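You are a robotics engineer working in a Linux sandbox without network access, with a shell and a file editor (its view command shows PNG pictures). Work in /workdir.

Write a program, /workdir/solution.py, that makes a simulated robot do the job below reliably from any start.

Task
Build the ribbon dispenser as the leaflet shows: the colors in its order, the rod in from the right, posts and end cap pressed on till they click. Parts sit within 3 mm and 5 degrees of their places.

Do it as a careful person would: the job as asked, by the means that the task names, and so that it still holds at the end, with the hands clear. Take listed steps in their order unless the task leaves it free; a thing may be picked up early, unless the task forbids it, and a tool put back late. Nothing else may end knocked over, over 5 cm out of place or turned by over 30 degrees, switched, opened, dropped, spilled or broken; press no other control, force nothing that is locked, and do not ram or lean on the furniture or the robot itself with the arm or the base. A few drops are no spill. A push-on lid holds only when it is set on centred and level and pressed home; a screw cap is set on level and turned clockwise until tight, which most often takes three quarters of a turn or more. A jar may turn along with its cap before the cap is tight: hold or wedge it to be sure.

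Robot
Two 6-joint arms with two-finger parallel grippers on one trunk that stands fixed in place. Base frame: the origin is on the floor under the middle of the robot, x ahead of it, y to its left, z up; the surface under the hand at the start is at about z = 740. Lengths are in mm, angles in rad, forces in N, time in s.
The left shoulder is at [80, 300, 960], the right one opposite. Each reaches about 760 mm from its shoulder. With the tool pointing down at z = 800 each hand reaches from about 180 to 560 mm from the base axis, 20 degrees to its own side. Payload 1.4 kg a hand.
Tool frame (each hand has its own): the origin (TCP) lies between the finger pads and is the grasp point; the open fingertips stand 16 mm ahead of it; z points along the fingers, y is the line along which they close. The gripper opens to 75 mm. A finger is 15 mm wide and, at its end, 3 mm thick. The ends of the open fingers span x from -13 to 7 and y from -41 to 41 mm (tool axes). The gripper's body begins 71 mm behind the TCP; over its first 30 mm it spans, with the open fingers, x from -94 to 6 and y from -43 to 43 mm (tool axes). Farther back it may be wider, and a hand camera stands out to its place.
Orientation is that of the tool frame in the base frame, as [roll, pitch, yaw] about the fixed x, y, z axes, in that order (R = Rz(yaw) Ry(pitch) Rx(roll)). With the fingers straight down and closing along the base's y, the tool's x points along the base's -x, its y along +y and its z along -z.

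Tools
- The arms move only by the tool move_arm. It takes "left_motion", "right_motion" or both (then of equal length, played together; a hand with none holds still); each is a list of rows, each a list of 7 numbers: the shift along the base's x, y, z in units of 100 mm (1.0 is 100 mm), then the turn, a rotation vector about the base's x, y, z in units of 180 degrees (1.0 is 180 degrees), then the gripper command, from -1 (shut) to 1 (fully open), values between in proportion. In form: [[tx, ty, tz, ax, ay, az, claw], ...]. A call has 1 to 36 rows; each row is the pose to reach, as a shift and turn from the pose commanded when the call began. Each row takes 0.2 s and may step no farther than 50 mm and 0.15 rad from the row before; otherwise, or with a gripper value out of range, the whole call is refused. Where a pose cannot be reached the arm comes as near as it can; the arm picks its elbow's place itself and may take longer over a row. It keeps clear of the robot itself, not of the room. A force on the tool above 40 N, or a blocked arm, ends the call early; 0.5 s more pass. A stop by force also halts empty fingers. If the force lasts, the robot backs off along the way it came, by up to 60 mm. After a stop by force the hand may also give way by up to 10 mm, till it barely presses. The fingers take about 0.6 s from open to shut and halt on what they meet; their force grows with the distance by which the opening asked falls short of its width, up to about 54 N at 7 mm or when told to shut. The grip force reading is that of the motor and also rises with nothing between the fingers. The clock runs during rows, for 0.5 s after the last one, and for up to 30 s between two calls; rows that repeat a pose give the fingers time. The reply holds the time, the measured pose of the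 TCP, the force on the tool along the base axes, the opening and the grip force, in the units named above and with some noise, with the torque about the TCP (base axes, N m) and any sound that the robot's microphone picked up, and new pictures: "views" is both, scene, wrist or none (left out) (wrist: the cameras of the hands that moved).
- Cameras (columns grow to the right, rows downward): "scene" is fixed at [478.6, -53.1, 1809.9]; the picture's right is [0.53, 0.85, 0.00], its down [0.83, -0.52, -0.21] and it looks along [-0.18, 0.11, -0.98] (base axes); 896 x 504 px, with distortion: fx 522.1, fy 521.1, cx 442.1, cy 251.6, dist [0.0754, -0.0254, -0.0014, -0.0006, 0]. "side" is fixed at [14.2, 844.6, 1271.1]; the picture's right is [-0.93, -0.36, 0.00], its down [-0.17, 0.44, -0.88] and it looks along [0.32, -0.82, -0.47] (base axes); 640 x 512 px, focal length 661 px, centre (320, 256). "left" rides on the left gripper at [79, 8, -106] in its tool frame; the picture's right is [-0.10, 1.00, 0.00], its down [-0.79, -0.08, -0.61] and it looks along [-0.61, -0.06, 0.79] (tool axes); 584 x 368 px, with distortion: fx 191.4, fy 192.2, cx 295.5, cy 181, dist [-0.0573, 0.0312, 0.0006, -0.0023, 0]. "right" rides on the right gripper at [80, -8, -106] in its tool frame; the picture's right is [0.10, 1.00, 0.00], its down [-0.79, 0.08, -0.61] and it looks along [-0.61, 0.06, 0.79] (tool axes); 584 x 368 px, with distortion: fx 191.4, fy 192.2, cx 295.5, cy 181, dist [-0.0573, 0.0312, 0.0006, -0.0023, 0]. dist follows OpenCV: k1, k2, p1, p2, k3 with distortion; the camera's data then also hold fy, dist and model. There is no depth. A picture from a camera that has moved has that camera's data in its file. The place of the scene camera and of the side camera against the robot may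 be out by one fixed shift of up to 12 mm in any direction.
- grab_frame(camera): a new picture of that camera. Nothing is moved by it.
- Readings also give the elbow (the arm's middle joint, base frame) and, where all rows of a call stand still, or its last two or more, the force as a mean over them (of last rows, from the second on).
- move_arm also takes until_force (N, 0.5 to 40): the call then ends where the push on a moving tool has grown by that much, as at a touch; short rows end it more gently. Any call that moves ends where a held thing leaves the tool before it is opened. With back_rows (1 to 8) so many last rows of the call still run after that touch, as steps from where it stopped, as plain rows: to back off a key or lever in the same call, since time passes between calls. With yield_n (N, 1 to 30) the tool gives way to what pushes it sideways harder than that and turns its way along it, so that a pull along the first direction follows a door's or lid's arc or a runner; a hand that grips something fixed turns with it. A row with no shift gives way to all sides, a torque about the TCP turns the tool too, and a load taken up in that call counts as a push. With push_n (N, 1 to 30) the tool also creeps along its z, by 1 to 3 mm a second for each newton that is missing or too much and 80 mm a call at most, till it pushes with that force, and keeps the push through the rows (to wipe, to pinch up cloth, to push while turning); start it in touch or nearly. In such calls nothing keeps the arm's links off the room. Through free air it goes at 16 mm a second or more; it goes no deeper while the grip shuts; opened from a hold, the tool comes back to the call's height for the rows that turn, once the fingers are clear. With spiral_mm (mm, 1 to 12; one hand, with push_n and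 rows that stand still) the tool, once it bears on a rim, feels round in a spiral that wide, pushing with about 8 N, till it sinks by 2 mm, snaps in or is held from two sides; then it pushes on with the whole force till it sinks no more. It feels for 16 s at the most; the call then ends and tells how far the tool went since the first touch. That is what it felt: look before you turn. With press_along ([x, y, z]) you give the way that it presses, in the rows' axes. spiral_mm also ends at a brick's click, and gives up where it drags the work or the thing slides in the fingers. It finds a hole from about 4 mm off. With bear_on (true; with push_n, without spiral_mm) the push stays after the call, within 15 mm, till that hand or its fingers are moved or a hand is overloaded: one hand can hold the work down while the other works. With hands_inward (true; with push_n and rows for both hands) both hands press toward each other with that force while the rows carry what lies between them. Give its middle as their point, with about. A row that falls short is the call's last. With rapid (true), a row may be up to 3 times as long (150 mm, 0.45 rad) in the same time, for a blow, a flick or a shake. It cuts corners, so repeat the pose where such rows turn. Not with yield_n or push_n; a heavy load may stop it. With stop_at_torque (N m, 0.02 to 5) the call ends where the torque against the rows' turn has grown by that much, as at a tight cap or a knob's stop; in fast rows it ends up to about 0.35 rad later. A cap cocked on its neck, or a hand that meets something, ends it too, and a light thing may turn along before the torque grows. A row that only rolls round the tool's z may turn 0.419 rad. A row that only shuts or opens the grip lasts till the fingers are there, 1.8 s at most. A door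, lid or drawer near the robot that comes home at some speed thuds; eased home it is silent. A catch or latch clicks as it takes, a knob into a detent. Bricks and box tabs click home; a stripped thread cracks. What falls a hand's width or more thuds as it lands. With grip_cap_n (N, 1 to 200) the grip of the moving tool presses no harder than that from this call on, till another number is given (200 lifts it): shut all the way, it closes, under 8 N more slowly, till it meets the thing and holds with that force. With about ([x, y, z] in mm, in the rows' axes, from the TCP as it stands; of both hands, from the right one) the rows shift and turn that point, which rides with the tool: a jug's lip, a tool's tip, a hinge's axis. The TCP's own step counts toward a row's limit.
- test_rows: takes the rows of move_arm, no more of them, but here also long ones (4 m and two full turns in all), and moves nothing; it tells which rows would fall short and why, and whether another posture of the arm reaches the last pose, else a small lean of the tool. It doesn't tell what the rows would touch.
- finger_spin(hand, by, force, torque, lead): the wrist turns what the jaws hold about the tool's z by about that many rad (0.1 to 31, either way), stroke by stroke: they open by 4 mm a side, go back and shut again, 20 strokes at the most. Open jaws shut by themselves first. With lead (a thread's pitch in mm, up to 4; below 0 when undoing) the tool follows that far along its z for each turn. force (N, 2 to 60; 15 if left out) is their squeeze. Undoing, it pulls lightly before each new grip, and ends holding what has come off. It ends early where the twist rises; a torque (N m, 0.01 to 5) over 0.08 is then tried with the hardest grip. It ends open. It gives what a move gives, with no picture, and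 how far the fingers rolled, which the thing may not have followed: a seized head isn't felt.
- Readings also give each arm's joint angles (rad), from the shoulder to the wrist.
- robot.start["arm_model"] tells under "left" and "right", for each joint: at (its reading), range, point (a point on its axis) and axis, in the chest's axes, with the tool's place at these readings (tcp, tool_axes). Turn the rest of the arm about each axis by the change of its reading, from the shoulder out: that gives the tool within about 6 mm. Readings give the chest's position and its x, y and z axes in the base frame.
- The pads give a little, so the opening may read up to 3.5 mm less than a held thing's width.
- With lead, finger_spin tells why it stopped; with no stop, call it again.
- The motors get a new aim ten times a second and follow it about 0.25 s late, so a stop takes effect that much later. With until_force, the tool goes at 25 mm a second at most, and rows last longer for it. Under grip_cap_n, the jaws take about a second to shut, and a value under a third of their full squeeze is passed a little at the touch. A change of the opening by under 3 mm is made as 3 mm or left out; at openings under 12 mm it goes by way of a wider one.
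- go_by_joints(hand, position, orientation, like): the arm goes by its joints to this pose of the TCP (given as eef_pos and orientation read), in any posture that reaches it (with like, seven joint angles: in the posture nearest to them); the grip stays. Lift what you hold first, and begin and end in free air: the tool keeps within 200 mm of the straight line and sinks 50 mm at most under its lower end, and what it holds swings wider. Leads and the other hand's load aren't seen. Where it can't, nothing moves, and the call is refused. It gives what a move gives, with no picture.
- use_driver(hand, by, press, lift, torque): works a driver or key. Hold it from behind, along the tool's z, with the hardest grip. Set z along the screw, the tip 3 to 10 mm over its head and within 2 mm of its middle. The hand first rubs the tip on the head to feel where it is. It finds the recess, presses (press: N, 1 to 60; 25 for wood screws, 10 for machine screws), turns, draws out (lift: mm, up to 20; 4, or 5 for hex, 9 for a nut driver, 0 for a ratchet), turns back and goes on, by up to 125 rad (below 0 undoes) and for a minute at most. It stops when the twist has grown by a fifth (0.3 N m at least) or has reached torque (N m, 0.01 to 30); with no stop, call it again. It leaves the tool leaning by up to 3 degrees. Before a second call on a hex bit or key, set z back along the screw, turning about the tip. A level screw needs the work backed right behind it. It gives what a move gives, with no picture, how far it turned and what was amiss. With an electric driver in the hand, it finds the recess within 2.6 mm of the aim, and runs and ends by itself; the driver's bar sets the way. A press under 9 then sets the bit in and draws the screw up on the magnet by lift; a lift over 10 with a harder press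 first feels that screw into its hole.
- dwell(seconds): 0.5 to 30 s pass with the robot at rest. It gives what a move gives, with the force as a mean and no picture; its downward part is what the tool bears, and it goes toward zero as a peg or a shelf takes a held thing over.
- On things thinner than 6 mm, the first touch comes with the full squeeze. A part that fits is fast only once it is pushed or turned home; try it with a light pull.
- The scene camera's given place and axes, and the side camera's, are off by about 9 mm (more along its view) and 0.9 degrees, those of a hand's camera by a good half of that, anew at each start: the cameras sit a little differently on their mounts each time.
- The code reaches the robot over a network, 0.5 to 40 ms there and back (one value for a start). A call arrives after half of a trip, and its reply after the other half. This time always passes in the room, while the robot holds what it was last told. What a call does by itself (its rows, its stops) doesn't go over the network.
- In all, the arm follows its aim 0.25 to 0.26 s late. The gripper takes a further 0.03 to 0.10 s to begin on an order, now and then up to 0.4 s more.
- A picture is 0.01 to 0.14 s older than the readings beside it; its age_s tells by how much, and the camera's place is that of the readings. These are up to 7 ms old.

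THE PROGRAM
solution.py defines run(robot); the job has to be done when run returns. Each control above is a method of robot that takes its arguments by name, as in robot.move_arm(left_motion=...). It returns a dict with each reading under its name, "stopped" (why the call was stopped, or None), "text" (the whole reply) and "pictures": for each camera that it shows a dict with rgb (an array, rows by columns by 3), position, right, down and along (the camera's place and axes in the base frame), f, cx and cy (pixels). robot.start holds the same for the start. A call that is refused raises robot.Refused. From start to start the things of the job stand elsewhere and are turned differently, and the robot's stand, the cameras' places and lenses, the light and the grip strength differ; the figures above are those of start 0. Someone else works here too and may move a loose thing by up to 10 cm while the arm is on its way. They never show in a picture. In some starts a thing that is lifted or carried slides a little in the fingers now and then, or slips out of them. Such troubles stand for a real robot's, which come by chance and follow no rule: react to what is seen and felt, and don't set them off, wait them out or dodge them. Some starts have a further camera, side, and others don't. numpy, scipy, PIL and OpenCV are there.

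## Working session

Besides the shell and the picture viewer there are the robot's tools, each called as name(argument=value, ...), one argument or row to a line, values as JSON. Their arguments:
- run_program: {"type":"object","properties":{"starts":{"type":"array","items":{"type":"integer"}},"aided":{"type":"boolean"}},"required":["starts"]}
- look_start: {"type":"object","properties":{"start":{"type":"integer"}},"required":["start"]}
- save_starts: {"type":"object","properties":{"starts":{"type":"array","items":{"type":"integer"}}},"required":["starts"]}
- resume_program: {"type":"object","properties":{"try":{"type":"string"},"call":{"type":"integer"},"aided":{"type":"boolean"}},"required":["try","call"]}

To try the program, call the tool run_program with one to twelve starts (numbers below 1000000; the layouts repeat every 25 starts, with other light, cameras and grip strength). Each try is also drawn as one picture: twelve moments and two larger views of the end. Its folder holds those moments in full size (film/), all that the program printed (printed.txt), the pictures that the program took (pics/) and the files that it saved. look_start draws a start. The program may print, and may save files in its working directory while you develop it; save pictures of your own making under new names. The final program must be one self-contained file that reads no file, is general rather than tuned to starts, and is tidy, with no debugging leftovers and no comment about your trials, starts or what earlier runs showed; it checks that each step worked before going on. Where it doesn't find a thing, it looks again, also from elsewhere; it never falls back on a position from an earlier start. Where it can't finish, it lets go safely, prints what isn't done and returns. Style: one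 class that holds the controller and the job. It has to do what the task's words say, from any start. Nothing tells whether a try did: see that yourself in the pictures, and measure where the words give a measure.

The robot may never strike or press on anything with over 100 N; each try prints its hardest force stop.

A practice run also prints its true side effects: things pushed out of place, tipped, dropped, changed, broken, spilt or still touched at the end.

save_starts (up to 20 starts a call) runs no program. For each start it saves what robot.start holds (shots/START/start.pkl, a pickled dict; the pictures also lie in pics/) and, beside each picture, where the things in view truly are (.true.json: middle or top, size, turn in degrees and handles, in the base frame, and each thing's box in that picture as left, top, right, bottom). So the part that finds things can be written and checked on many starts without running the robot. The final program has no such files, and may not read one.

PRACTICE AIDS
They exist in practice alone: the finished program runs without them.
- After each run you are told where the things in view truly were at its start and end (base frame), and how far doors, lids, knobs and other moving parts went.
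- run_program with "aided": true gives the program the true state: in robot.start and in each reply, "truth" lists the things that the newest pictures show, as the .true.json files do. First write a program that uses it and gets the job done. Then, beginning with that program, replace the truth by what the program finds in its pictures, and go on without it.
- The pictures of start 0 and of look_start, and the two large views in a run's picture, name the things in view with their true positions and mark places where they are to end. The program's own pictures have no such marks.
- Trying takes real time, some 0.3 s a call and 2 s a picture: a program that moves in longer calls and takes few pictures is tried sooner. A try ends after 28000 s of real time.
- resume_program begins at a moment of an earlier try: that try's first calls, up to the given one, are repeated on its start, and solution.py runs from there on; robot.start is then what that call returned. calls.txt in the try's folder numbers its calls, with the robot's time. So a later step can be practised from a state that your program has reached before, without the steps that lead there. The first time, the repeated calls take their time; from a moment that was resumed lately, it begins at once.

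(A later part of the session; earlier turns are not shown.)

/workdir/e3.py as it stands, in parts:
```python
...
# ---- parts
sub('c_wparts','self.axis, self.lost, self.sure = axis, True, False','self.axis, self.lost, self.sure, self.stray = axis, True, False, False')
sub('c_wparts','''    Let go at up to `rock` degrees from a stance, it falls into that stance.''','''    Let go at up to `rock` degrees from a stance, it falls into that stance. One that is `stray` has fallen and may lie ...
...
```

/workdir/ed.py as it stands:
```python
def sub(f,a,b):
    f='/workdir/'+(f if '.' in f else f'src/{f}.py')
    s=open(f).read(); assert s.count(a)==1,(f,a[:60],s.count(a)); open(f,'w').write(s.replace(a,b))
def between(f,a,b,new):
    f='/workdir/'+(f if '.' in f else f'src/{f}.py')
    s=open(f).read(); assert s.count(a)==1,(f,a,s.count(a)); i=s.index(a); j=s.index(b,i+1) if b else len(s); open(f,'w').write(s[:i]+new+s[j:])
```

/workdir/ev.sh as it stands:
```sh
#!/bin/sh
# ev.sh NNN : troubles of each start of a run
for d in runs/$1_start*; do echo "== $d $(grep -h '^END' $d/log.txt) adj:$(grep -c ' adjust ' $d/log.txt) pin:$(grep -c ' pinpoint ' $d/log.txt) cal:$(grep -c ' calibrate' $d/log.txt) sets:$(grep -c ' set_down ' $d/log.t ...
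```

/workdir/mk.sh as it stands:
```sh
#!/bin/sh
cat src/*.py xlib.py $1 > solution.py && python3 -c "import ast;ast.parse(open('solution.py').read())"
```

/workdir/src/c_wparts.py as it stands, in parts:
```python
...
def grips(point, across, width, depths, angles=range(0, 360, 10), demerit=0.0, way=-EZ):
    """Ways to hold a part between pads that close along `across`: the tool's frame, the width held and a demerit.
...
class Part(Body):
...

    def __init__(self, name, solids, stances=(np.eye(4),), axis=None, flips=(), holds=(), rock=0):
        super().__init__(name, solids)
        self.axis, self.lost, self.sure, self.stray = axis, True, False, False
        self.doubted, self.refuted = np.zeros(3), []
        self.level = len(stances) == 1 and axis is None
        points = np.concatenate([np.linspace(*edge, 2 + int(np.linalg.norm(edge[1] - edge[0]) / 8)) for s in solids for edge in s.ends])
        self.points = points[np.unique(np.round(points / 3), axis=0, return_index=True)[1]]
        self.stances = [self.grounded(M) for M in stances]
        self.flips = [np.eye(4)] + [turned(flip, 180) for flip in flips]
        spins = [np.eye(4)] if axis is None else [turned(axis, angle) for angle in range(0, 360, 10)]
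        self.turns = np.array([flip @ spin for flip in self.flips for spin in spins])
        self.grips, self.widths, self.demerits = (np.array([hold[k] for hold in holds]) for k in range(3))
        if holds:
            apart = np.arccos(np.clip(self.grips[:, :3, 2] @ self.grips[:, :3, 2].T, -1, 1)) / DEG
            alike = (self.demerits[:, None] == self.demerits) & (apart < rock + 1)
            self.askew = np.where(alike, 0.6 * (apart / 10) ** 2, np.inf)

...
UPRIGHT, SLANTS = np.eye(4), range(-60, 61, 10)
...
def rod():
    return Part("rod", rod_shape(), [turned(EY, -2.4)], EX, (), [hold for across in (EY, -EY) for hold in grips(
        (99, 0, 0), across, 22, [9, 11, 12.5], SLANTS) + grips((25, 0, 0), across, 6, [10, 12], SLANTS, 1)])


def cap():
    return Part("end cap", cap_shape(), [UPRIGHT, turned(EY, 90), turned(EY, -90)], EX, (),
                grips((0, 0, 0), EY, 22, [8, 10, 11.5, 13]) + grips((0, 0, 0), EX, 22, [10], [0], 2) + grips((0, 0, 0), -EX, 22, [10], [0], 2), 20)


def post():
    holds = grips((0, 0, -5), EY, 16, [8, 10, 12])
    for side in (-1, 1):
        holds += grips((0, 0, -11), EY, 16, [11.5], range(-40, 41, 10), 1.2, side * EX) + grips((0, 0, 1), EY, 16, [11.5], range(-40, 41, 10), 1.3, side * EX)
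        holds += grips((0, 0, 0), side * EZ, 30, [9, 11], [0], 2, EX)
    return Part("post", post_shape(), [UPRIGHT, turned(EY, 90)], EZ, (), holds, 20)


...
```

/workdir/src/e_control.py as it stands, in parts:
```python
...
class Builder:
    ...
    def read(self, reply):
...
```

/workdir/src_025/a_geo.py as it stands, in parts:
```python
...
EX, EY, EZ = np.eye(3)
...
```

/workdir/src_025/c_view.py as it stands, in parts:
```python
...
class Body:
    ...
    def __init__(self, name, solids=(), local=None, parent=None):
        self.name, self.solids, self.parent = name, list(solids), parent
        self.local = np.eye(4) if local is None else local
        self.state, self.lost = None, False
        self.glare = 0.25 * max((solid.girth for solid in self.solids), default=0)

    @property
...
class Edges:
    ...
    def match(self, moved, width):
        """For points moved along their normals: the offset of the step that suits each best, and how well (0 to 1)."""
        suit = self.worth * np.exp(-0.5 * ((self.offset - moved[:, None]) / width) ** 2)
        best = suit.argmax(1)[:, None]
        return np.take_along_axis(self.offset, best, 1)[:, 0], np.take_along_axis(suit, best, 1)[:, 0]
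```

```bash
cd /workdir && cat > e1.py <<'E'
from ed import *
sub('c_view','''        self.state, self.lost = None, False
        self.glare = 0.25 * max((solid.girth for solid in self.solids), default=0)
''','''        self.state, self.lost, self.glare = None, False, 0.0
''')
sub('c_wparts','flips=(), holds=(), rock=0):','flips=(), holds=(), rock=0, glare=0.0):')
sub('c_wparts','self.axis, self.lost, self.sure, self.stray = axis, True, False, False','self.axis, self.glare, self.lost, self.sure, self.stray = axis, glare, True, False, False')
sub('c_wparts','grips((25, 0, 0), across, 6, [10, 12], SLANTS, 1)])','grips((25, 0, 0), across, 6, [10, 12], SLANTS, 1)], glare=0.75)')
sub('c_wparts','grips((0, 0, 0), -EX, 22, [10], [0], 2), 20)','grips((0, 0, 0), -EX, 22, [10], [0], 2),\n                20, 0.5)')
sub('c_wparts','EZ, (), holds, 20)','EZ, (), holds, 20, 0.3)')
E
python3 e1.py && ./mk.sh && echo ok
```

```text
ok
```

run_program(
  starts=[0,3,4,7,10,12],
)

```text
start 0: the program ran to its end; ended at 903 s after 484 calls; force stops 1, the hardest at 46 N; side effects: none; picture: runs/026_start0/film.png
truly, at the start (base frame, mm): dispenser base middle [324.0, 21.0, 758.0], turned -7.0 degrees; white divider middle [262.0, 417.0, 779.0], turned -79.0 degrees; white divider middle [271.0, 371.0, 779.0], turned -79.0 degrees; white divider middle [280.0, 326.0, 779.0], turned -79.0 degrees; white divider middle [289.0, 281.0, 779.0], turned -79.0 degrees; white divider middle [298.0, 236.0, 779.0], turned -79.0 degrees; pink ribbon spool middle [400.0, 318.0, 776.0], turned 11.0 degrees; green ribbon spool middle [413.0, 255.0, 776.0], turned 11.0 degrees; yellow ribbon spool middle [375.0, 443.0, 776.0], turned 11.0 degrees; purple ribbon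 spool middle [388.0, 380.0, 776.0], turned 11.0 degrees; spool rod middle [441.0, -265.0, 764.0], turned -174.0 degrees; dark guide bar middle [375.0, -270.0, 760.0], turned -84.0 degrees; rod end cap middle [307.0, -352.0, 759.0], turned 6.0 degrees; brass guide post middle [273.0, -201.0, 756.0], turned 145.0 degrees; brass guide post middle [306.0, -282.0, 756.0], turned -117.0 degrees; spool board middle [334.0, 337.0, 750.0], turned -79.0 degrees
truly, at the end (base frame, mm): dispenser base middle [381.0, 2.0, 758.0], turned -89.0 degrees; white divider middle [401.0, -81.0, 785.0], turned -89.0 degrees; white divider middle [401.0, -40.0, 785.0], turned -89.0 degrees; white divider middle [400.0, 2.0, 785.0], turned -89.0 degrees; white divider middle [400.0, 44.0, 785.0], turned -89.0 degrees; white divider middle [400.0, 86.0, 785.0], turned -89.0 degrees; pink ribbon spool middle [400.0, 65.0, 794.0], turned 0.0 degrees; green ribbon spool middle [400.0, 25.0, 794.0], turned 1.0 degrees; yellow ribbon spool middle [401.0, -18.0, 794.0], turned 1.0 degrees; purple ribbon spool middle [402.0, -59.0, 794.0], turned 1.0 degrees; spool rod middle [401.0, 3.0, 794.0], turned 180.0 degrees; dark guide bar middle [333.0, 3.0, 791.0], turned 91.0 degrees; rod end cap middle [401.0, 104.0, 794.0], turned 0.0 degrees; brass guide post middle [332.0, 86.0, 781.0], turned 81.0 degrees; brass guide post middle [333.0, -82.0, 781.0], turned -163.0 degrees; rod board middle [370.0, -271.0, 752.0], turned -85.0 degrees
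The dispenser is built.

start 3: the program ran to its end; ended at 693 s after 369 calls; force stops 0; side effects: none; picture: runs/026_start3/film.png
truly, at the start (base frame, mm): dispenser base middle [348.0, -13.0, 758.0], turned -165.0 degrees; white divider middle [258.0, 431.0, 779.0], turned -89.0 degrees; white divider middle [259.0, 385.0, 779.0], turned -89.0 degrees; white divider middle [260.0, 339.0, 779.0], turned -89.0 degrees; white divider middle [261.0, 293.0, 779.0], turned -89.0 degrees; white divider middle [263.0, 247.0, 779.0], turned -89.0 degrees; pink ribbon spool middle [377.0, 310.0, 776.0], turned 1.0 degrees; green ribbon spool middle [379.0, 246.0, 776.0], turned 1.0 degrees; yellow ribbon spool middle [374.0, 438.0, 776.0], turned 1.0 degrees; purple ribbon spool middle [375.0, 374.0, 776.0], turned 1.0 degrees; spool rod middle [433.0, -279.0, 764.0], turned -179.0 degrees; dark guide bar middle [367.0, -279.0, 760.0], turned -89.0 degrees; rod end cap middle [293.0, -355.0, 759.0], turned 1.0 degrees; brass guide post middle [267.0, -227.0, 756.0], turned -12.0 degrees; brass guide post middle [289.0, -250.0, 756.0], turned 37.0 degrees; spool board middle [315.0, 340.0, 750.0], turned -89.0 degrees
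truly, at the end (base frame, mm): dispenser base middle [398.0, 4.0, 758.0], turned -89.0 degrees; white divider middle [419.0, -80.0, 785.0], turned -89.0 degrees; white divider middle [419.0, -38.0, 785.0], turned -89.0 degrees; white divider middle [419.0, 4.0, 785.0], turned -89.0 degrees; white divider middle [418.0, 46.0, 785.0], turned -89.0 degrees; white divider middle [418.0, 88.0, 785.0], turned -89.0 degrees; pink ribbon spool middle [417.0, 67.0, 794.0], turned 1.0 degrees; green ribbon spool middle [418.0, 25.0, 794.0], turned 1.0 degrees; yellow ribbon spool middle [419.0, -17.0, 794.0], turned 1.0 degrees; purple ribbon spool middle [420.0, -60.0, 794.0], turned 1.0 degrees; spool rod middle [418.0, 4.0, 794.0], turned -179.0 degrees; dark guide bar middle [350.0, 4.0, 791.0], turned -90.0 degrees; rod end cap middle [416.0, 105.0, 794.0], turned 1.0 degrees; brass guide post middle [351.0, -80.0, 781.0], turned -160.0 degrees; brass guide post middle [349.0, 88.0, 781.0], turned -43.0 degrees; rod board middle [362.0, -279.0, 752.0], turned -89.0 degrees
The dispenser is built.

start 4: the program ran to its end; ended at 763 s after 411 calls; force stops 0; side effects: none; picture: runs/026_start4/film.png
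truly, at the start (base frame, mm): dispenser base middle [495.0, 178.0, 758.0], turned 101.0 degrees; white divider middle [363.0, 549.0, 779.0], turned -87.0 degrees; white divider middle [365.0, 503.0, 779.0], turned -87.0 degrees; white divider middle [367.0, 457.0, 779.0], turned -87.0 degrees; white divider middle [370.0, 411.0, 779.0], turned -87.0 degrees; white divider middle [372.0, 365.0, 779.0], turned -87.0 degrees; pink ribbon spool middle [485.0, 431.0, 776.0], turned 3.0 degrees; green ribbon spool middle [488.0, 367.0, 776.0], turned 3.0 degrees; yellow ribbon spool middle [478.0, 559.0, 776.0], turned 3.0 degrees; purple ribbon spool middle [482.0, 495.0, 776.0], turned 3.0 degrees; spool rod middle [521.0, -125.0, 764.0], turned -161.0 degrees; dark guide bar middle [459.0, -145.0, 760.0], turned -71.0 degrees; rod end cap middle [412.0, -241.0, 759.0], turned 19.0 degrees; brass guide post middle [381.0, -80.0, 756.0], turned -52.0 degrees; brass guide post middle [387.0, -147.0, 756.0], turned 155.0 degrees; rod board middle [454.0, -147.0, 752.0], turned -71.0 degrees
truly, at the end (base frame, mm): dispenser base middle [381.0, 115.0, 758.0], turned -90.0 degrees; white divider middle [401.0, 30.0, 785.0], turned -90.0 degrees; white divider middle [401.0, 72.0, 785.0], turned -90.0 degrees; white divider middle [401.0, 115.0, 785.0], turned -90.0 degrees; white divider middle [401.0, 157.0, 785.0], turned -90.0 degrees; white divider middle [401.0, 198.0, 785.0], turned -90.0 degrees; pink ribbon spool middle [402.0, 178.0, 794.0], turned 180.0 degrees; green ribbon spool middle [401.0, 135.0, 794.0], turned 180.0 degrees; yellow ribbon spool middle [401.0, 95.0, 794.0], turned 180.0 degrees; purple ribbon spool middle [401.0, 53.0, 794.0],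 turned 180.0 degrees; spool rod middle [401.0, 114.0, 794.0], turned 180.0 degrees; dark guide bar middle [333.0, 115.0, 791.0], turned -91.0 degrees; rod end cap middle [401.0, 215.0, 794.0], turned 180.0 degrees; brass guide post middle [332.0, 31.0, 781.0], turned -62.0 degrees; brass guide post middle [334.0, 199.0, 781.0], turned -149.0 degrees; spool board middle [422.0, 459.0, 750.0], turned -87.0 degrees
The dispenser is built.

start 7: the program ran to its end; ended at 780 s after 429 calls; force stops 0; side effects: none; picture: runs/026_start7/film.png
truly, at the start (base frame, mm): dispenser base middle [365.0, 118.0, 758.0], turned -177.0 degrees; white divider middle [333.0, 476.0, 779.0], turned -98.0 degrees; white divider middle [327.0, 431.0, 779.0], turned -98.0 degrees; white divider middle [320.0, 385.0, 779.0], turned -98.0 degrees; white divider middle [314.0, 340.0, 779.0], turned -98.0 degrees; white divider middle [308.0, 294.0, 779.0], turned -98.0 degrees; pink ribbon spool middle [431.0, 338.0, 776.0], turned -8.0 degrees; green ribbon spool middle [423.0, 275.0, 776.0], turned -8.0 degrees; yellow ribbon spool middle [448.0, 465.0, 776.0], turned -8.0 degrees; purple ribbon spool middle [440.0, 402.0, 776.0], turned -8.0 degrees; spool rod middle [485.0, -234.0, 764.0], turned -175.0 degrees; dark guide bar middle [419.0, -239.0, 760.0], turned -85.0 degrees; rod end cap middle [350.0, -320.0, 759.0], turned 5.0 degrees; brass guide post middle [270.0, -163.0, 748.0], turned 141.0 degrees; brass guide post middle [340.0, -203.0, 756.0], turned -4.0 degrees; rod board middle [414.0, -239.0, 752.0], turned -85.0 degrees
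truly, at the end (base frame, mm): dispenser base middle [389.0, 32.0, 758.0], turned -90.0 degrees; white divider middle [409.0, -52.0, 785.0], turned -90.0 degrees; white divider middle [409.0, -10.0, 785.0], turned -90.0 degrees; white divider middle [409.0, 32.0, 785.0], turned -90.0 degrees; white divider middle [409.0, 75.0, 785.0], turned -90.0 degrees; white divider middle [409.0, 116.0, 785.0], turned -90.0 degrees; pink ribbon spool middle [410.0, 96.0, 794.0], turned 0.0 degrees; green ribbon spool middle [409.0, 54.0, 794.0], turned 0.0 degrees; yellow ribbon spool middle [408.0, 13.0, 794.0], turned 0.0 degrees; purple ribbon spool middle [408.0, -29.0, 794.0], turned 0.0 degrees; spool rod middle [410.0, 31.0, 794.0], turned -180.0 degrees; dark guide bar middle [342.0, 33.0, 791.0], turned -90.0 degrees; rod end cap middle [409.0, 132.0, 794.0], turned -180.0 degrees; brass guide post middle [341.0, 117.0, 781.0], turned -161.0 degrees; brass guide post middle [341.0, -51.0, 781.0], turned -30.0 degrees; spool board middle [375.0, 377.0, 750.0], turned -98.0 degrees
The dispenser is built.

start 10: the program ran to its end; ended at 984 s after 529 calls; force stops 0; side effects: none; picture: runs/026_start10/film.png
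truly, at the start (base frame, mm): dispenser base middle [481.0, 60.0, 758.0], turned 23.0 degrees; white divider middle [345.0, 468.0, 779.0], turned -89.0 degrees; white divider middle [345.0, 422.0, 779.0], turned -89.0 degrees; white divider middle [346.0, 376.0, 779.0], turned -89.0 degrees; white divider middle [347.0, 330.0, 779.0], turned -89.0 degrees; white divider middle [348.0, 284.0, 779.0], turned -89.0 degrees; pink ribbon spool middle [462.0, 346.0, 776.0], turned 1.0 degrees; green ribbon spool middle [463.0, 282.0, 776.0], turned 1.0 degrees; yellow ribbon spool middle [460.0, 474.0, 776.0], turned 1.0 degrees; purple ribbon spool middle [461.0, 410.0, 776.0], turned 1.0 degrees; spool rod middle [566.0, -215.0, 764.0], turned 178.0 degrees; dark guide bar middle [500.0, -211.0, 760.0], turned -92.0 degrees; rod end cap middle [421.0, -282.0, 759.0], turned -3.0 degrees; brass guide post middle [429.0, -150.0, 756.0], turned 23.0 degrees; brass guide post middle [422.0, -217.0, 756.0], turned -40.0 degrees; spool board middle [401.0, 377.0, 750.0], turned -89.0 degrees
truly, at the end (base frame, mm): dispenser base middle [384.0, 63.0, 758.0], turned -90.0 degrees; white divider middle [405.0, -20.0, 785.0], turned -90.0 degrees; white divider middle [404.0, 20.0, 785.0], turned -90.0 degrees; white divider middle [405.0, 63.0, 785.0], turned -90.0 degrees; white divider middle [405.0, 104.0, 785.0], turned -90.0 degrees; white divider middle [404.0, 147.0, 785.0], turned -90.0 degrees; pink ribbon spool middle [405.0, 127.0, 794.0], turned 180.0 degrees; green ribbon spool middle [404.0, 85.0, 794.0], turned 0.0 degrees; yellow ribbon spool middle [403.0, 43.0, 794.0], turned 0.0 degrees; purple ribbon spool middle [405.0, 2.0, 794.0], turned 180.0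 degrees; spool rod middle [404.0, 63.0, 794.0], turned -180.0 degrees; dark guide bar middle [336.0, 62.0, 791.0], turned -90.0 degrees; rod end cap middle [403.0, 164.0, 794.0], turned -179.0 degrees; brass guide post middle [336.0, -21.0, 781.0], turned -157.0 degrees; brass guide post middle [337.0, 147.0, 781.0], turned 135.0 degrees; spool board middle [401.0, 376.0, 750.0], turned -89.0 degrees
The dispenser is built.

start 12: the program ran to its end; ended at 876 s after 481 calls; force stops 0; side effects: none; picture: runs/026_start12/film.png
truly, at the start (base frame, mm): dispenser base middle [348.0, 60.0, 758.0], turned 133.0 degrees; white divider middle [322.0, 479.0, 779.0], turned -86.0 degrees; white divider middle [325.0, 433.0, 779.0], turned -86.0 degrees; white divider middle [328.0, 387.0, 779.0], turned -86.0 degrees; white divider middle [331.0, 342.0, 779.0], turned -86.0 degrees; white divider middle [334.0, 296.0, 779.0], turned -86.0 degrees; pink ribbon spool middle [446.0, 363.0, 776.0], turned 4.0 degrees; green ribbon spool middle [450.0, 299.0, 776.0], turned 4.0 degrees; yellow ribbon spool middle [437.0, 491.0, 776.0], turned 4.0 degrees; purple ribbon spool middle [442.0, 427.0, 776.0], turned 4.0 degrees; spool rod middle [488.0, -238.0, 764.0], turned -180.0 degrees; dark guide bar middle [422.0, -238.0, 760.0], turned -90.0 degrees; rod end cap middle [347.0, -313.0, 759.0], turned 0.0 degrees; brass guide post middle [347.0, -158.0, 763.0], turned 90.0 degrees; brass guide post middle [348.0, -198.0, 756.0], turned -162.0 degrees; spool board middle [383.0, 391.0, 750.0], turned -86.0 degrees
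truly, at the end (base frame, mm): dispenser base middle [369.0, 19.0, 758.0], turned -91.0 degrees; white divider middle [388.0, -65.0, 785.0], turned -91.0 degrees; white divider middle [388.0, -23.0, 785.0], turned -91.0 degrees; white divider middle [389.0, 19.0, 785.0], turned -91.0 degrees; white divider middle [389.0, 60.0, 785.0], turned -91.0 degrees; white divider middle [390.0, 103.0, 785.0], turned -91.0 degrees; pink ribbon spool middle [390.0, 82.0, 794.0], turned -1.0 degrees; green ribbon spool middle [389.0, 40.0, 794.0], turned -1.0 degrees; yellow ribbon spool middle [388.0, -2.0, 794.0], turned -1.0 degrees; purple ribbon spool middle [388.0, -43.0, 794.0], turned -1.0 degrees; spool rod middle [388.0, 18.0, 794.0], turned 179.0 degrees; dark guide bar middle [321.0, 21.0, 791.0], turned -91.0 degrees; rod end cap middle [390.0, 119.0, 794.0], turned 179.0 degrees; brass guide post middle [319.0, -64.0, 781.0], turned 152.0 degrees; brass guide post middle [323.0, 104.0, 781.0], turned 179.0 degrees; spool board middle [383.0, 391.0, 750.0], turned -86.0 degrees
The dispenser is built.
```

```bash
cd /workdir && ./ev.sh 026; cat lg.sh
```

```text
== runs/026_start0 END 14 112 pictures, cpu 121 odd [11, 20] adj:0 pin:2 cal:1 sets:4
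HALT the divider jams short of its seat
   ! 371 stopped in row 5 (right hand): the force on the tool passed its limit at 46 N (the readings are from after the stop); the
HALT stopped in row 5 (right hand): the force on the tool passed its limit at 46 N (the readings are from after the stop); the com
HALT the post does not sit right
HALT the post is not where it was
== runs/026_start10 END 14 122 pictures, cpu 127 odd [8, 22] adj:2 pin:1 cal:2 sets:6
HALT the post does not sit right
HALT the post is not where it was
== runs/026_start12 END 14 112 pictures, cpu 103 odd [18, 27] adj:1 pin:1 cal:1 sets:5
HALT the post has slid in the fingers
   ! 331 right hand out of reach, approached as far as the arm can: row 1 (row 1: the arm would meet the robot's body; short by 4.
HALT a pose was out of reach
HALT the base has been moved
HALT the post does not sit right
== runs/026_start3 END 14 84 pictures, cpu 90 odd [16, 12] adj:2 pin:0 cal:1 sets:3
== runs/026_start4 END 14 94 pictures, cpu 96 odd [28, 16] adj:0 pin:3 cal:2 sets:3
HALT the post is not where it was
== runs/026_start7 END 14 95 pictures, cpu 94 odd [29, 23] adj:0 pin:1 cal:1 sets:3
HALT the post is not where it was
#!/bin/sh
# compact log: lg.sh run [from-pattern] [lines]
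cut -c1-${W:-150} runs/$1/log.txt | awk -v p="$2" 'p==""||$0~p{f=1} f' | grep -v '^    v[0-9]* [lrs] \[' | grep -v '^       \[' | grep -v "${X:-truth}" | grep -v ' prepare \| vantage -> ([0-9]\|park \| shut \|^  File\|^  *[~^]\|^    return\|^    try\|^    raise\|^$' | sed 's/ doubt.*//; s/ F \[.*//; s/yaw //g; s/lean //g; s/side //g; s/; the commanded pose is now the measured one//' | awk '!s[$0]++' | head -${3:-200}
```

View /workdir/runs/026_start0/film.png

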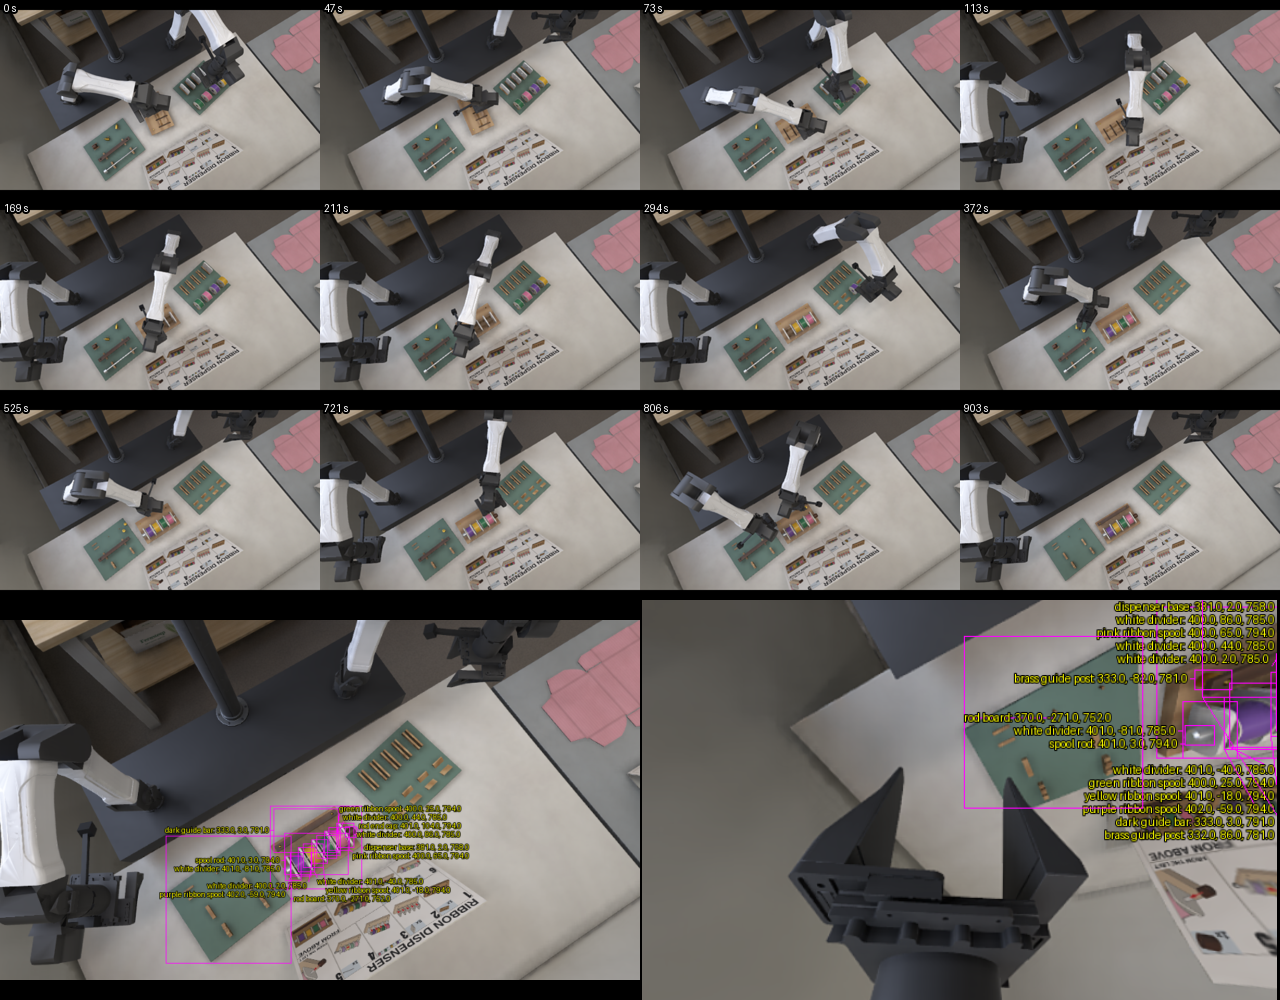

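```bash
cd /workdir && grep -n "fit post" runs/026_start0/log.txt | head; X=zzz W=170 ./lg.sh 026_start0 "fit post" 90
```

```text
329:345 623s fit post
355:376 675s fit post
374:    misfit post [0. 0. 0.] [0. 0. 0.] doubt [0.2 0.2 0.8 0.5 0.5 0. ]
376:396 702s fit post
383:399 714s fit post
427:439 799s fit post
482:    misfit post [-0.  -0.1 -0.2] [-0.1  0.   0. ] doubt [0.3 0.3 0.8 0.7 0.7 0. ]
483:    misfit post [ 0. -0.  0.] [-0.  -0.1  0. ] doubt [0.3 0.3 0.9 0.7 0.7 0. ]
496:    misfit post [-0.  -0.1 -0.2] [-0.1  0.   0. ] doubt [0.3 0.3 0.8 0.7 0.7 0. ]
497:    misfit post [ 0. -0.  0.] [-0.  -0.1  0. ] doubt [0.3 0.3 0.9 0.7 0.7 0. ]
345 623s fit post
  plan -> (right <1 0 4|170 10 0> 16 <336 83 785|140 10 0> None) 0.3s
345 623s take right post <1 0 4|170 10 0> 16 16
354 648s insert right post <336 83 785|140 10 0>
      off 30.3 [-3.9 -1.3  0. ]
      off 12.8 [-1.8 -3.   0. ]
      off 11.0 [ 0.9 -1.3  0. ]
      off 5.9 [ 1.7 -1.2  0. ]
      off 11.4 [ 2.1 -1.6  0. ]
      off 12.1 [-0.9 -0.9  0. ]
      off 5.1 [-1.3 -0.   0. ]
365 660s press right post
   ! 371 stopped in row 5 (right hand): the force on the tool passed its limit at 46 N (the readings are from after the stop)
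HALT stopped in row 5 (right hand): the force on the tool passed its limit at 46 N (the readings are from after the stop)
376 675s fit post
378 679s insert right post <334 77 788|80 15 0>
      off 24.3 [3.6 1.4 0. ]
      off 15.6 [2.  1.8 0. ]
      off 14.6 [1.3 0.2 0. ]
      off 4.4 [ 0.1 -0.2  0. ]
384 685s press right post
    misfit post [0. 0. 0.] [0. 0. 0.]
HALT the post does not sit right
396 702s fit post
  plan -> (left <-1 -2 4|59 19 0> 16 <331 85 785|-19 20 0> None) 0.3s
396 702s take left post <-1 -2 4|59 19 0> 16 9
HALT the post is not where it was
399 714s fit post
    v92 find1 post True [340.8 100.  781.1] z [-0.01, -0.01, 1.0] x [0.86, 0.51, 0.01] 1.0s [49, 39, 33] [4]
401 716s pinpoint post
    v95 find3 post True [341.8  99.5 780.5] z [0.04, -0.01, 1.0] x [0.86, 0.51, -0.03] 4.4s [117, 111, 102] [12, 90]
  plan -> (left <-1 0 4|-170 -10 0> 16 <334 83 785|-129 -10 0> None) 0.2s
412 752s take left post <-1 0 4|-170 -10 0> 16 16
419 767s insert left post <334 83 785|-129 -10 0>
      off 26.6 [-2.1  1.1  0. ]
      off 12.7 [ 1.  -0.4  0. ]
      off 8.4 [-0.5  1.3  0. ]
      off 10.1 [-1.2 -0.2  0. ]
      off 2.5 [ 0.4 -0.8  0. ]
433 790s press left post
   ! 436 heard: snap
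439 799s fit post
  plan -> (right <1 0 4|150 10 0> 16 <338 -84 785|140 9 0> None) 0.3s
439 799s take right post <1 0 4|150 10 0> 16 16
449 823s insert right post <338 -84 785|140 9 0>
      off 28.6 [0.9 0.  0. ]
      off 13.7 [ 0.7 -0.9  0. ]
      off 1.9 [ 0.2 -0.1  0. ]
453 828s press right post
   ! 457 heard: snap
460 838s fit bar
  plan -> (right <0 0 8|0 0 0> 18 <336 0 798|90 0 0> None) 0.0s
460 838s take right bar <0 0 8|0 0 0> 18 16
470 866s insert right bar <336 0 798|90 0 0>
      off 27.4 [ 0.6 -0.5  0. ]
      off 15.2 [-0.7  0.3  0. ]
      off 2.6 [-0.3  0.1  0. ]
      off 0.4 [-0.3  0.4  0. ]
    misfit bar [-0.1  0.1  0.2] [-0.  -0.1  0.1]
477 873s inspect
    misfit divider [ 0.   0.1 -0.2] [-0.2 -0.1  0.1]
    misfit divider [-0.1 -0.5 -0.3] [ 0.  -0.3  0.1]
    misfit divider [ 0.1 -0.4 -0.3] [ 0.2 -0.1  0.1]
    misfit divider [ 0.2 -0.5 -0.2] [0.2 0.  0.1]
    misfit divider [-0.2 -0.3 -0.2] [-0.  -0.6  0.2]
    misfit pink spool [ 0.1 -0.6  0.1] [-0. -1. -1.]
    misfit green spool [-1.2 -0.3 -0.1] [ 0.  -1.   0.2]
    misfit yellow spool [ 0.1  0.3 -0. ] [-0.  -0.7 -0.4]
    misfit purple spool [-1.6  1.   0. ] [-0.   0.3  0.4]
    misfit rod [-0.6 -0.2 -0. ] [-0.  -0.  -0.1]
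    misfit end cap [-0.2  0.7  0.2] [ 0.  -0.6 -0.2]
    misfit post [-0.  -0.1 -0.2] [-0.1  0.   0. ]
    misfit post [ 0. -0.  0.] [-0.  -0.1  0. ]
    misfit bar [-0.4  0.1 -0.1] [ 0.1 -0.2  0.2]
END 14 112 pictures, cpu 121 odd [11, 20]
```

```bash
cd /workdir && sed -n 329,382p runs/026_start0/log.txt | cut -c1-190; echo; X=zzz W=150 ./lg.sh 026_start10 "fit post" 50
```

```text
345 623s fit post
345 623s prepare post post
  plan -> (right <1 0 4|yaw 170 lean 10 side 0> 16 <336 83 785|yaw 140 lean 10 side 0> None) 0.3s
345 623s take right post <1 0 4|yaw 170 lean 10 side 0> 16 16
    v84 r [post] base8 rod 9 purp7 yell7 gree8 rod6 pink7 post8 post9 divi8 divi7 bar9 divi8 
    shut 14.3 54.3
351 640s park left
    v85 r [base,post] spoo9 base9 pink8 gree9 end 9 post7 post9 divi9 divi9 yell8 divi7 
354 648s insert right post <336 83 785|yaw 140 lean 10 side 0>
      off 30.3 [-3.9 -1.3  0. ] F [-0.2  1.2  0.5]
    v86 r [base,post] spoo9 base10 pink7 gree8 end 10 divi9 post9 divi9 yell9 divi7 
      off 12.8 [-1.8 -3.   0. ] F [-0.2  0.7 -0.1]
      off 11.0 [ 0.9 -1.3  0. ] F [-0.9 -0.5  0.5]
      off 5.9 [ 1.7 -1.2  0. ] F [ 0.5 -0.3  2.1]
    v87 r [base,post] spoo9 base9 pink7 gree9 end 10 divi9 post8 divi9 yell9 divi7 divi2 
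      off 11.4 [ 2.1 -1.6  0. ] F [-1.2  0.4 -0.7]
      off 12.1 [-0.9 -0.9  0. ] F [ 0.1  0.1 -1.2]
      off 5.1 [-1.3 -0.   0. ] F [-0.2 -0.4  1. ]
365 660s press right post
       [('r', [340.0, 81.1, 792.6], [0.0, -0.6, 6.2], [-0.02, 0.04, 0.01])]
       [('r', [339.7, 80.9, 792.2], [-0.5, -1.0, 10.1], [0.02, 0.09, 0.01])]
       [('r', [339.6, 80.5, 791.3], [-0.9, -0.2, 15.3], [-0.02, 0.1, 0.01])]
       [('r', [339.4, 80.5, 790.7], [1.1, 0.8, 19.4], [0.0, 0.09, 0.01])]
       [('r', [339.1, 79.3, 789.6], [0.1, -0.4, 21.8], [0.05, 0.14, 0.01])]
   ! 371 stopped in row 5 (right hand): the force on the tool passed its limit at 46 N (the readings are from after the stop); the commanded pose is now the measured one
HALT stopped in row 5 (right hand): the force on the tool passed its limit at 46 N (the readings are from after the stop); the commanded pose is now the measured one
376 675s fit post
    v88 r [base,post] spoo9 base9 gree7 pink8 yell7 post2 post2 post2 post2 divi9 end 8 divi10 divi9 
378 679s insert right post <334 77 788|yaw 80 lean 15 side 0>
      off 24.3 [3.6 1.4 0. ] F [ 0.6  1.1 -0.7]
    v89 r [base,post] spoo10 base9 gree7 pink8 yell7 post3 post3 post3 post4 divi9 end 9 divi10 divi9 
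      off 15.6 [2.  1.8 0. ] F [ 0.  -0.3  0.3]
      off 14.6 [1.3 0.2 0. ] F [ 0.  -0.5  0.7]
      off 4.4 [ 0.1 -0.2  0. ] F [ 0.  -0.2 -0.4]
384 685s press right post
       [('r', [334.6, 80.5, 788.0], [-0.3, -2.0, 3.2], [0.03, 0.0, -0.01])]
       [('r', [335.1, 81.2, 786.8], [-0.2, -0.1, 6.4], [0.03, -0.03, 0.0])]
       [('r', [335.3, 82.6, 785.2], [-1.4, 1.1, 10.1], [0.02, -0.02, 0.03])]
       [('r', [335.2, 82.2, 784.5], [0.2, -0.2, 14.4], [0.06, 0.0, 0.0])]
       [('r', [335.0, 82.1, 783.7], [0.8, -0.3, 17.9], [0.02, 0.01, 0.01])]
       [('r', [333.3, 80.2, 781.2], [0.1, 0.5, 23.2], [0.05, 0.01, -0.02])]
       [('r', [332.9, 80.1, 778.9], [0.4, 0.8, 26.3], [-0.01, -0.03, -0.01])]
       [('r', [332.2, 78.8, 774.9], [0.6, 1.1, 28.2], [-0.02, -0.07, -0.02])]
       [('r', [337.0, 85.7, 786.0], [0.3, 0.2, 2.1], [0.0, 0.03, -0.01])]
    v90 r [base,post] spoo9 base9 gree7 pink8 yell8 end 10 divi9 post4 post5 divi9 divi8 
    misfit post [0. 0. 0.] [0. 0. 0.] doubt [0.2 0.2 0.8 0.5 0.5 0. ]
HALT the post does not sit right
396 702s fit post
396 702s prepare post post
  plan -> (left <-1 -2 4|yaw 59 lean 19 side 0> 16 <331 85 785|yaw -19 lean 20 side 0> None) 0.3s
396 702s take left post <-1 -2 4|yaw 59 lean 19 side 0> 16 9
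396 702s park right
    v91 l [post] base8 rod 8 spoo10 pink7 gree6 yell5 purp7 post1 post3 end 9 divi9 divi10 divi9 bar8 divi8 divi8 post9 MISSED post
HALT the post is not where it was

314 557s fit post
    v76 find1 post False [332.6 -89.4 752.2] z [-0.01, 0.02, 1.0] x [-0.05, 1.0, -0.02] 0.4s [50, 0] [58, 30]
  plan -> (left <1 -1 6|140 10 0> 16 <336 148 787|-70 10 0> None) 0.2s
316 562s take left post <1 -1 6|140 10 0> 16 16
327 590s insert left post <336 148 787|-70 10 0>
      off 35.6 [2.2 1.1 0. ]
      off 12.2 [-0.5  0.2  0. ]
      off 6.2 [-0.8 -0.8  0. ]
      off 14.2 [0.2 1.  0. ]
      off 6.0 [0.1 1.9 0. ]
  vantage -> (inf None) 0.4s
      off 13.8 [0.  1.3 0. ]
      off 12.8 [-0.1 -1.8  0. ]
      off 5.0 [ 0.5 -1.   0. ]
341 606s press left post
    misfit post [0. 0. 0.] [0. 0. 0.]
HALT the post does not sit right
353 623s fit post
  plan -> (left <1 2 4|-120 19 0> 16 <333 145 785|19 20 0> None) 0.3s
353 623s take left post <1 2 4|-120 19 0> 16 9
HALT the post is not where it was
355 627s fit post
    v85 find1 post True [325.2 167.1 774.3] z [-0.38, 0.93, 0.01] x [-0.0, 0.01, -1.0] 0.9s [61, 0] [4]
357 630s pinpoint post
    v88 find3 post True [325.1 167.1 773.3] z [-0.4, 0.92, -0.04] x [0.02, -0.03, -1.0] 3.6s [126, 123, 108] [12, 90]
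  plan -> (left <-7 0 4|180 -40 0> 16 <413 304 768|77 -29 0> <412 298 763|-132 -180 0>) 5.7s
365 654s take left post <-7 0 4|180 -40 0> 16
371 682s set_down left <413 304 768|77 -29 0> <412 298 763|-132 -180 0>
    v91 find1 post False [414.4 302.1 763.1] z [-0.0, -0.01, 1.0] x [-0.22, -0.98, -0.01] 0.5s [34, 0] [48, 30]
  plan -> (left <-1 -1 6|29 10 0> 16 <336 148 787|-80 10 0> None) 0.2s
377 694s take left post <-1 -1 6|29 10 0> 16 16
386 713s insert left post <336 148 787|-80 10 0>
      off 27.7 [0.4 1.4 0. ]
      off 11.5 [1.8 0.3 0. ]
      off 11.5 [ 1.7 -0.9  0. ]
      off 3.6 [0.8 0.3 0. ]
392 719s press left post
   ! 396 heard: snap
399 730s fit post
    v95 find1 post False [ 327.5 -127.   752.1] z [0.03, 0.03, 1.0] x [-0.07, 1.0, -0.03] 0.5s [42, 0] [58, 30]
  plan -> (right <-1 1 6|-50 10 0> 16 <337 -22 788|139 9 0> None) 0.3s
401 735s take right post <-1 1 6|-50 10 0> 16 16
409 756s insert right post <337 -22 788|139 9 0>
      off 30.4 [-1.  -3.6  0. ]
      off 12.5 [-1.8 -1.6  0. ]
      off 11.1 [ 1.2 -0.4  0. ]
      off 5.2 [-0.8  0.6  0. ]
415 762s press right post
    v100 find1 post True [348.4 -34.7 774.2] z [0.78, -0.63, 0.0] x [0.0, -0.0, -1.0] 0.7s [63, 44, 34] [47, 30]
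    misfit post [12.6 12.2 -7. ] [-70.2  56.    0. ]
```

```bash
cd /workdir && X=zzz W=150 ./lg.sh 026_start12 "fit post" 75
```

```text
272 473s fit post
  plan -> (right <-3 -1 4|20 19 0> 16 <333 122 785|21 20 0> None) 0.3s
272 473s take right post <-3 -1 4|20 19 0> 16 16
280 494s insert right post <333 122 785|21 20 0>
      off 28.8 [-1.6  0.3  0. ]
      off 14.9 [ 0.7 -0.8  0. ]
      off 2.0 [-0.1 -0.8  0. ]
284 499s press right post
   ! 287 heard: snap
290 508s fit post
  plan -> (right <0 1 4|-100 10 0> 16 <342 -46 785|141 10 0> None) 0.3s
290 508s take right post <0 1 4|-100 10 0> 16 16
298 528s insert right post <342 -46 785|141 10 0>
      off 27.2 [ 2.6 -1.7  0. ]
      off 13.3 [-0.8  0.7  0. ]
      off 9.4 [-2.  -0.1  0. ]
      off 10.1 [ 1.9 -3.8  0. ]
      off 12.1 [ 0.6 -2.4  0. ]
      off 9.0 [-1.1  1.7  0. ]
HALT the post has slid in the fingers
313 548s fit post
315 553s insert right post <335 -46 784|11 19 0>
      off 25.8 [-0.5 -1.   0. ]
      off 14.7 [-1.1  0.2  0. ]
      off 4.3 [-0.4  0.9  0. ]
325 568s press right post
   ! 331 right hand out of reach, approached as far as the arm can: row 1 (row 1: the arm would meet the robot's body; short by 4.0 mm and 0.017 rad)
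HALT a pose was out of reach
336 582s fit post
HALT the base has been moved
340 587s put_aright
341 589s set_down right <375 -201 767|71 20 0> <377 -195 763|-28 -180 0> False
    v80 find1 post False [ 377.3 -196.8  763.2] z [0.0, 0.0, 1.0] x [-0.99, 0.15, 0.0] 0.6s [66, 51, 50] [83, 30]
347 598s fit post
  plan -> (right <1 1 4|-140 10 0> 16 <323 -62 785|138 9 0> None) 0.2s
347 598s take right post <1 1 4|-140 10 0> 16 16
354 612s insert right post <323 -62 785|138 9 0>
      off 26.5 [-0.7 -0.9  0. ]
      off 11.4 [-1.8 -2.5  0. ]
      off 10.4 [ 1.7 -2.   0. ]
      off 7.6 [-0.6  0.9  0. ]
      off 9.7 [ 0.1 -2.7  0. ]
      off 12.6 [-0.1 -0.7  0. ]
      off 5.3 [-1.3  1.   0. ]
364 624s press right post
    v86 find1 post True [335.6 -74.4 774.2] z [0.77, -0.63, -0.01] x [-0.01, 0.0, -1.0] 0.7s [51, 34, 2] [4]
378 644s pinpoint post
    v89 find3 post True [335.4 -74.  773.7] z [0.77, -0.63, 0.01] x [0.01, -0.0, -1.0] 4.9s [124, 122, 120] [12, 90]
    misfit post [12.3 13.7 -7.4] [-70.5  55.3   0. ]
HALT the post does not sit right
386 671s fit post
  plan -> (right <-11 0 -7|180 -100 0> 16 <382 -136 767|-6 -10 0> <375 -135 756|173 90 0>) 5.6s
386 671s take right post <-11 0 -7|180 -100 0> 16
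391 693s set_down right <382 -136 767|-6 -10 0> <375 -135 756|173 90 0>
    v92 find1 post False [ 372.7 -134.6  756.1] z [-0.99, 0.13, -0.0] x [0.0, -0.0, -1.0] 0.7s [75, 74, 73] [98, 30]
  plan -> (right <-7 0 4|180 -40 0> 16 <326 -128 768|-75 -29 0> <324 -122 763|134 -180 0>) 6.3s
398 707s take right post <-7 0 4|180 -40 0> 16
403 723s set_down right <326 -128 768|-75 -29 0> <324 -122 763|134 -180 0>
    v95 find1 post False [ 324.4 -123.7  763.2] z [-0.0, 0.0, 1.0] x [-0.24, 0.97, -0.0] 0.5s [32, 0] [51, 30]
  plan -> (right <-1 1 4|-40 10 0> 16 <323 -62 785|138 9 0> None) 0.3s
409 734s take right post <-1 1 4|-40 10 0> 16 16
417 752s insert right post <323 -62 785|138 9 0>
      off 29.7 [-0.5 -0.9  0. ]
      off 14.2 [-0.3 -1.1  0. ]
      off 9.3 [-0.6 -1.7  0. ]
      off 9.8 [ 1.5 -3.3  0. ]
      off 11.4 [ 0.8 -1.9  0. ]
      off 8.3 [-0.2  1.1  0. ]
      off 13.1 [ 0.4 -0.2  0. ]
      off 1.3 [0.6 0.2 0. ]
435 780s press right post
   ! 439 heard: snap
442 790s fit bar
  plan -> (right <0 0 8|180 0 0> 18 <323 22 798|88 0 0> None) 0.1s
442 790s take right bar <0 0 8|180 0 0> 18 16
```

```bash
cd /workdir && cat > t37.py <<'E'
import glob,re,sys
for f in sorted(glob.glob('runs/02[3-9]_start*/log.txt')):
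    L=open(f).read().split('\n');i=0
    while i<len(L):
        m=re.match(r'\d+ \d+s insert (\w+) post <(\d+) (-?\d+) (\d+)\|yaw (-?\d+) lean (-?\d+)',L[i])
        if m:
            offs=[];pz=[];snap=0;j=i+1;vs=[]
            while j<len(L) and not re.match(r'\d+ \d+s (fit|inspect)',L[j]):
                o=re.match(r'\s+off (-?[\d.]+) \[(.*?)\] F \[(.*?)\]',L[j])
                if o: 
                    l=float(o[1]);a=[float(v) for v in o[2].split()];F=[float(v) for v in o[3].split()]
                    offs.append((l,a,F[2]))
                p=re.match(r"\s+\[\('.', \[(.*?)\], \[(.*?)\]",L[j])
                if p: pz.append((float(p[1].split(',')[2]),float(p[2].split(',')[2])))
                if 'snap' in L[j]: snap=1
                j+=1
            print(f[5:16].ljust(11),m[1][0],m[3].rjust(4),m[4],'y',m[5].rjust(4),'l',m[6].rjust(3),'SNAP' if snap else '--- ',' '.join('%.1f(%.0f)'%(l,F) for l,a,F in offs if l<9.7),'|',' '.join('%.0f:%.1f'%(F,z-float(m[4])) for z,F in pz[:6]))
        i+=1
E
python3 t37.py
```

```text
023_start1/ r   91 787 y   19 l  20 SNAP 8.4(2) 9.6(0) 8.3(1) 8.6(4) 9.6(0) 2.7(0) | 4:-1.3 10:-3.2 13:-5.9 1:-1.4
023_start1/ r  -75 787 y   79 l  10 SNAP 3.5(0) | 6:1.2 11:0.0 12:-2.0 4:1.0
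023_start17 r   85 785 y   23 l  19 SNAP 9.5(4) 9.1(3) 8.1(2) 7.8(3) 8.6(5) 2.4(0) | 5:-2.4 7:-4.3 2:-2.3
023_start17 r  -81 785 y   23 l  20 SNAP 9.6(6) 9.3(4) 8.7(3) 2.4(-0) | 8:-0.2 11:-1.2 16:-2.7 5:-0.8
023_start8/ l  138 785 y  -17 l  20 SNAP 3.9(0) | 8:0.9 12:0.4 13:-1.0 6:0.0
023_start8/ r  -31 785 y   22 l  20 SNAP 2.6(0) | 8:-0.1 12:-0.9 17:-2.2 4:-0.8
024_start14 l  237 787 y   69 l  10 SNAP 9.2(5) 8.7(5) 2.9(0) | 6:1.3 14:1.0 16:-0.2 6:0.5
024_start14 r   70 785 y  139 l   9 SNAP 4.8(-0) | 7:0.2 9:-0.8 14:-2.0 17:-4.3 3:-0.2
024_start19 r  123 785 y   22 l  19 SNAP 9.4(5) 1.4(0) | 6:-1.1 12:-2.4 14:-4.8 1:-1.5
024_start19 r  -44 785 y   22 l  19 SNAP 2.7(0) | 7:-0.1 11:-1.0 13:-2.9 1:-0.2
024_start20 l  204 785 y   19 l  19 SNAP 2.4(0) | 10:-0.1 12:-1.2 1:-0.8
024_start20 r   37 785 y  139 l   9 SNAP 4.3(-0) | 7:0.9 9:0.0 14:-0.8 16:-2.4 4:0.2
024_start34 r   90 785 y  140 l   9 SNAP 3.1(-1) | 8:0.3 10:-0.9 14:-2.9 2:-0.4
024_start34 r  -78 785 y   20 l  20 SNAP 3.0(0) | 11:-1.4 11:-1.9 12:-3.5 5:-1.6
024_start6/ l  156 785 y   16 l  20 SNAP 2.6(-0) | 6:-0.3 12:-0.8 15:-1.5 16:-2.7 6:-0.7
024_start6/ r  -10 785 y  136 l   9 SNAP 3.4(0) | 6:1.5 12:1.2 15:-0.3 1:0.5
025_start11 r   61 785 y  142 l  10 SNAP 9.2(5) 3.5(0) | 7:0.3 10:-0.5 12:-1.7 3:-0.7
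025_start11 r -106 785 y   22 l  20 SNAP 2.4(1) | 10:0.2 13:-0.4 17:-1.3 4:-0.5
025_start13 r   80 785 y  139 l  10 SNAP 8.7(2) 2.9(-0) | 5:-1.1 10:-2.8 4:-1.0
025_start13 r  -88 785 y   20 l  20 SNAP 3.3(1) | 8:0.4 12:0.0 15:-1.6 6:-0.1
025_start15 l  219 785 y  -76 l  19 SNAP 3.2(-0) | 8:1.5 11:0.9 13:-0.4 6:0.7
025_start15 r   47 785 y  143 l  10 SNAP 2.5(-0) | 7:0.4 10:-1.2 3:0.1
025_start2/ r   78 785 y  141 l  10 SNAP 8.6(6) 2.1(0) | 7:-0.1 9:-1.0 13:-2.4 4:-0.8
025_start2/ r  -88 785 y   21 l  20 SNAP 2.3(0) | 8:0.3 12:-0.2 15:-1.5 3:-0.6
025_start5/ r  107 785 y   19 l  20 SNAP 3.3(0) | 7:-0.6 10:-1.5 14:-3.4 0:-0.8
025_start5/ r  -60 785 y  139 l  10 SNAP 3.5(-1) | 7:-0.7 10:-1.2 13:-2.6 2:-1.1
025_start9/ r   88 785 y  139 l  10 SNAP 7.2(3) 8.3(-1) 3.1(-0) | 6:-0.8 8:-1.6 11:-3.4 0:-1.3
025_start9/ r  -79 785 y   19 l  20 SNAP 9.2(7) 7.9(5) 1.3(0) | 8:-1.3 11:-3.3 6:-2.0
026_start0/ r   83 785 y  140 l  10 ---  5.9(2) 5.1(1) | 6:7.6 10:7.2 15:6.3 19:5.7 22:4.6
026_start0/ r   77 788 y   80 l  15 ---  4.4(-0) | 3:0.0 6:-1.2 10:-2.8 14:-3.5 18:-4.3 23:-6.8
026_start0/ l   83 785 y -129 l -10 SNAP 8.4(5) 2.5(0) | 5:0.1 9:-0.9 12:-2.4 3:-0.3
026_start0/ r  -84 785 y  140 l   9 SNAP 1.9(0) | 6:1.4 10:0.7 15:0.3 19:-0.9 1:0.6
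026_start10 l  148 787 y  -70 l  10 ---  6.2(5) 6.0(5) 5.0(3) | 9:7.8 13:7.3 16:6.5 18:4.8 19:-0.7 20:-6.4
026_start10 l  148 787 y  -80 l  10 SNAP 3.6(0) | 5:2.0 10:1.4 14:0.9 18:-0.2 4:1.3
026_start10 r  -22 788 y  139 l   9 ---  5.2(2) | 11:7.5 12:6.5 15:5.8 19:4.8 21:2.4 19:-13.1
026_start10 r  -23 786 y  139 l   9 SNAP 2.9(-0) | 5:-1.4 10:-2.9 12:-4.4 2:-2.3
026_start12 r  122 785 y   21 l  20 SNAP 2.0(-0) | 9:-0.5 10:-1.7 14:-3.4 4:-0.8
026_start12 r  -46 785 y  141 l  10 ---  9.4(6) 9.0(5) | 
026_start12 r  -46 784 y   11 l  19 ---  4.3(-0) | 7:1.7 9:0.9 14:0.3 17:-0.3 20:-2.8
026_start12 r  -62 785 y  138 l   9 ---  7.6(4) 5.3(6) | 9:10.1 11:9.7 17:9.3 22:8.6 24:6.9 20:-7.3
026_start12 r  -62 785 y  138 l   9 SNAP 9.3(6) 8.3(5) 1.3(0) | 7:0.1 13:-0.8 14:-1.5 19:-2.5 6:-0.8
026_start3/ l   90 785 y  -19 l  20 SNAP 9.6(6) 1.5(0) | 9:-0.9 10:-2.3 4:-1.9
026_start3/ r  -79 785 y   20 l  20 SNAP 2.1(-0) | 9:-0.4 12:-0.9 14:-2.1 3:-0.7
026_start4/ l  199 785 y   19 l  19 SNAP 2.9(0) | 9:0.0 12:-0.4 13:-1.7 5:-0.6
026_start4/ r   30 785 y  139 l  10 SNAP 3.9(0) | 6:0.1 10:-0.8 14:-1.2 19:-2.7 -1:-0.6
026_start7/ l  115 785 y  -20 l  20 SNAP 9.3(7) 9.6(-1) 8.5(6) 9.1(10) 9.4(7) 9.1(7) 8.6(9) 9.0(10) 8.9(10) 9.3(12) 9.5(10) 1.0(2) | 6:1.6 11:1.0 16:-0.3 6:0.4
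026_start7/ r  -54 785 y  139 l  10 SNAP 8.9(3) 1.7(1) | 10:-1.7 12:-3.2 4:-2.1
```

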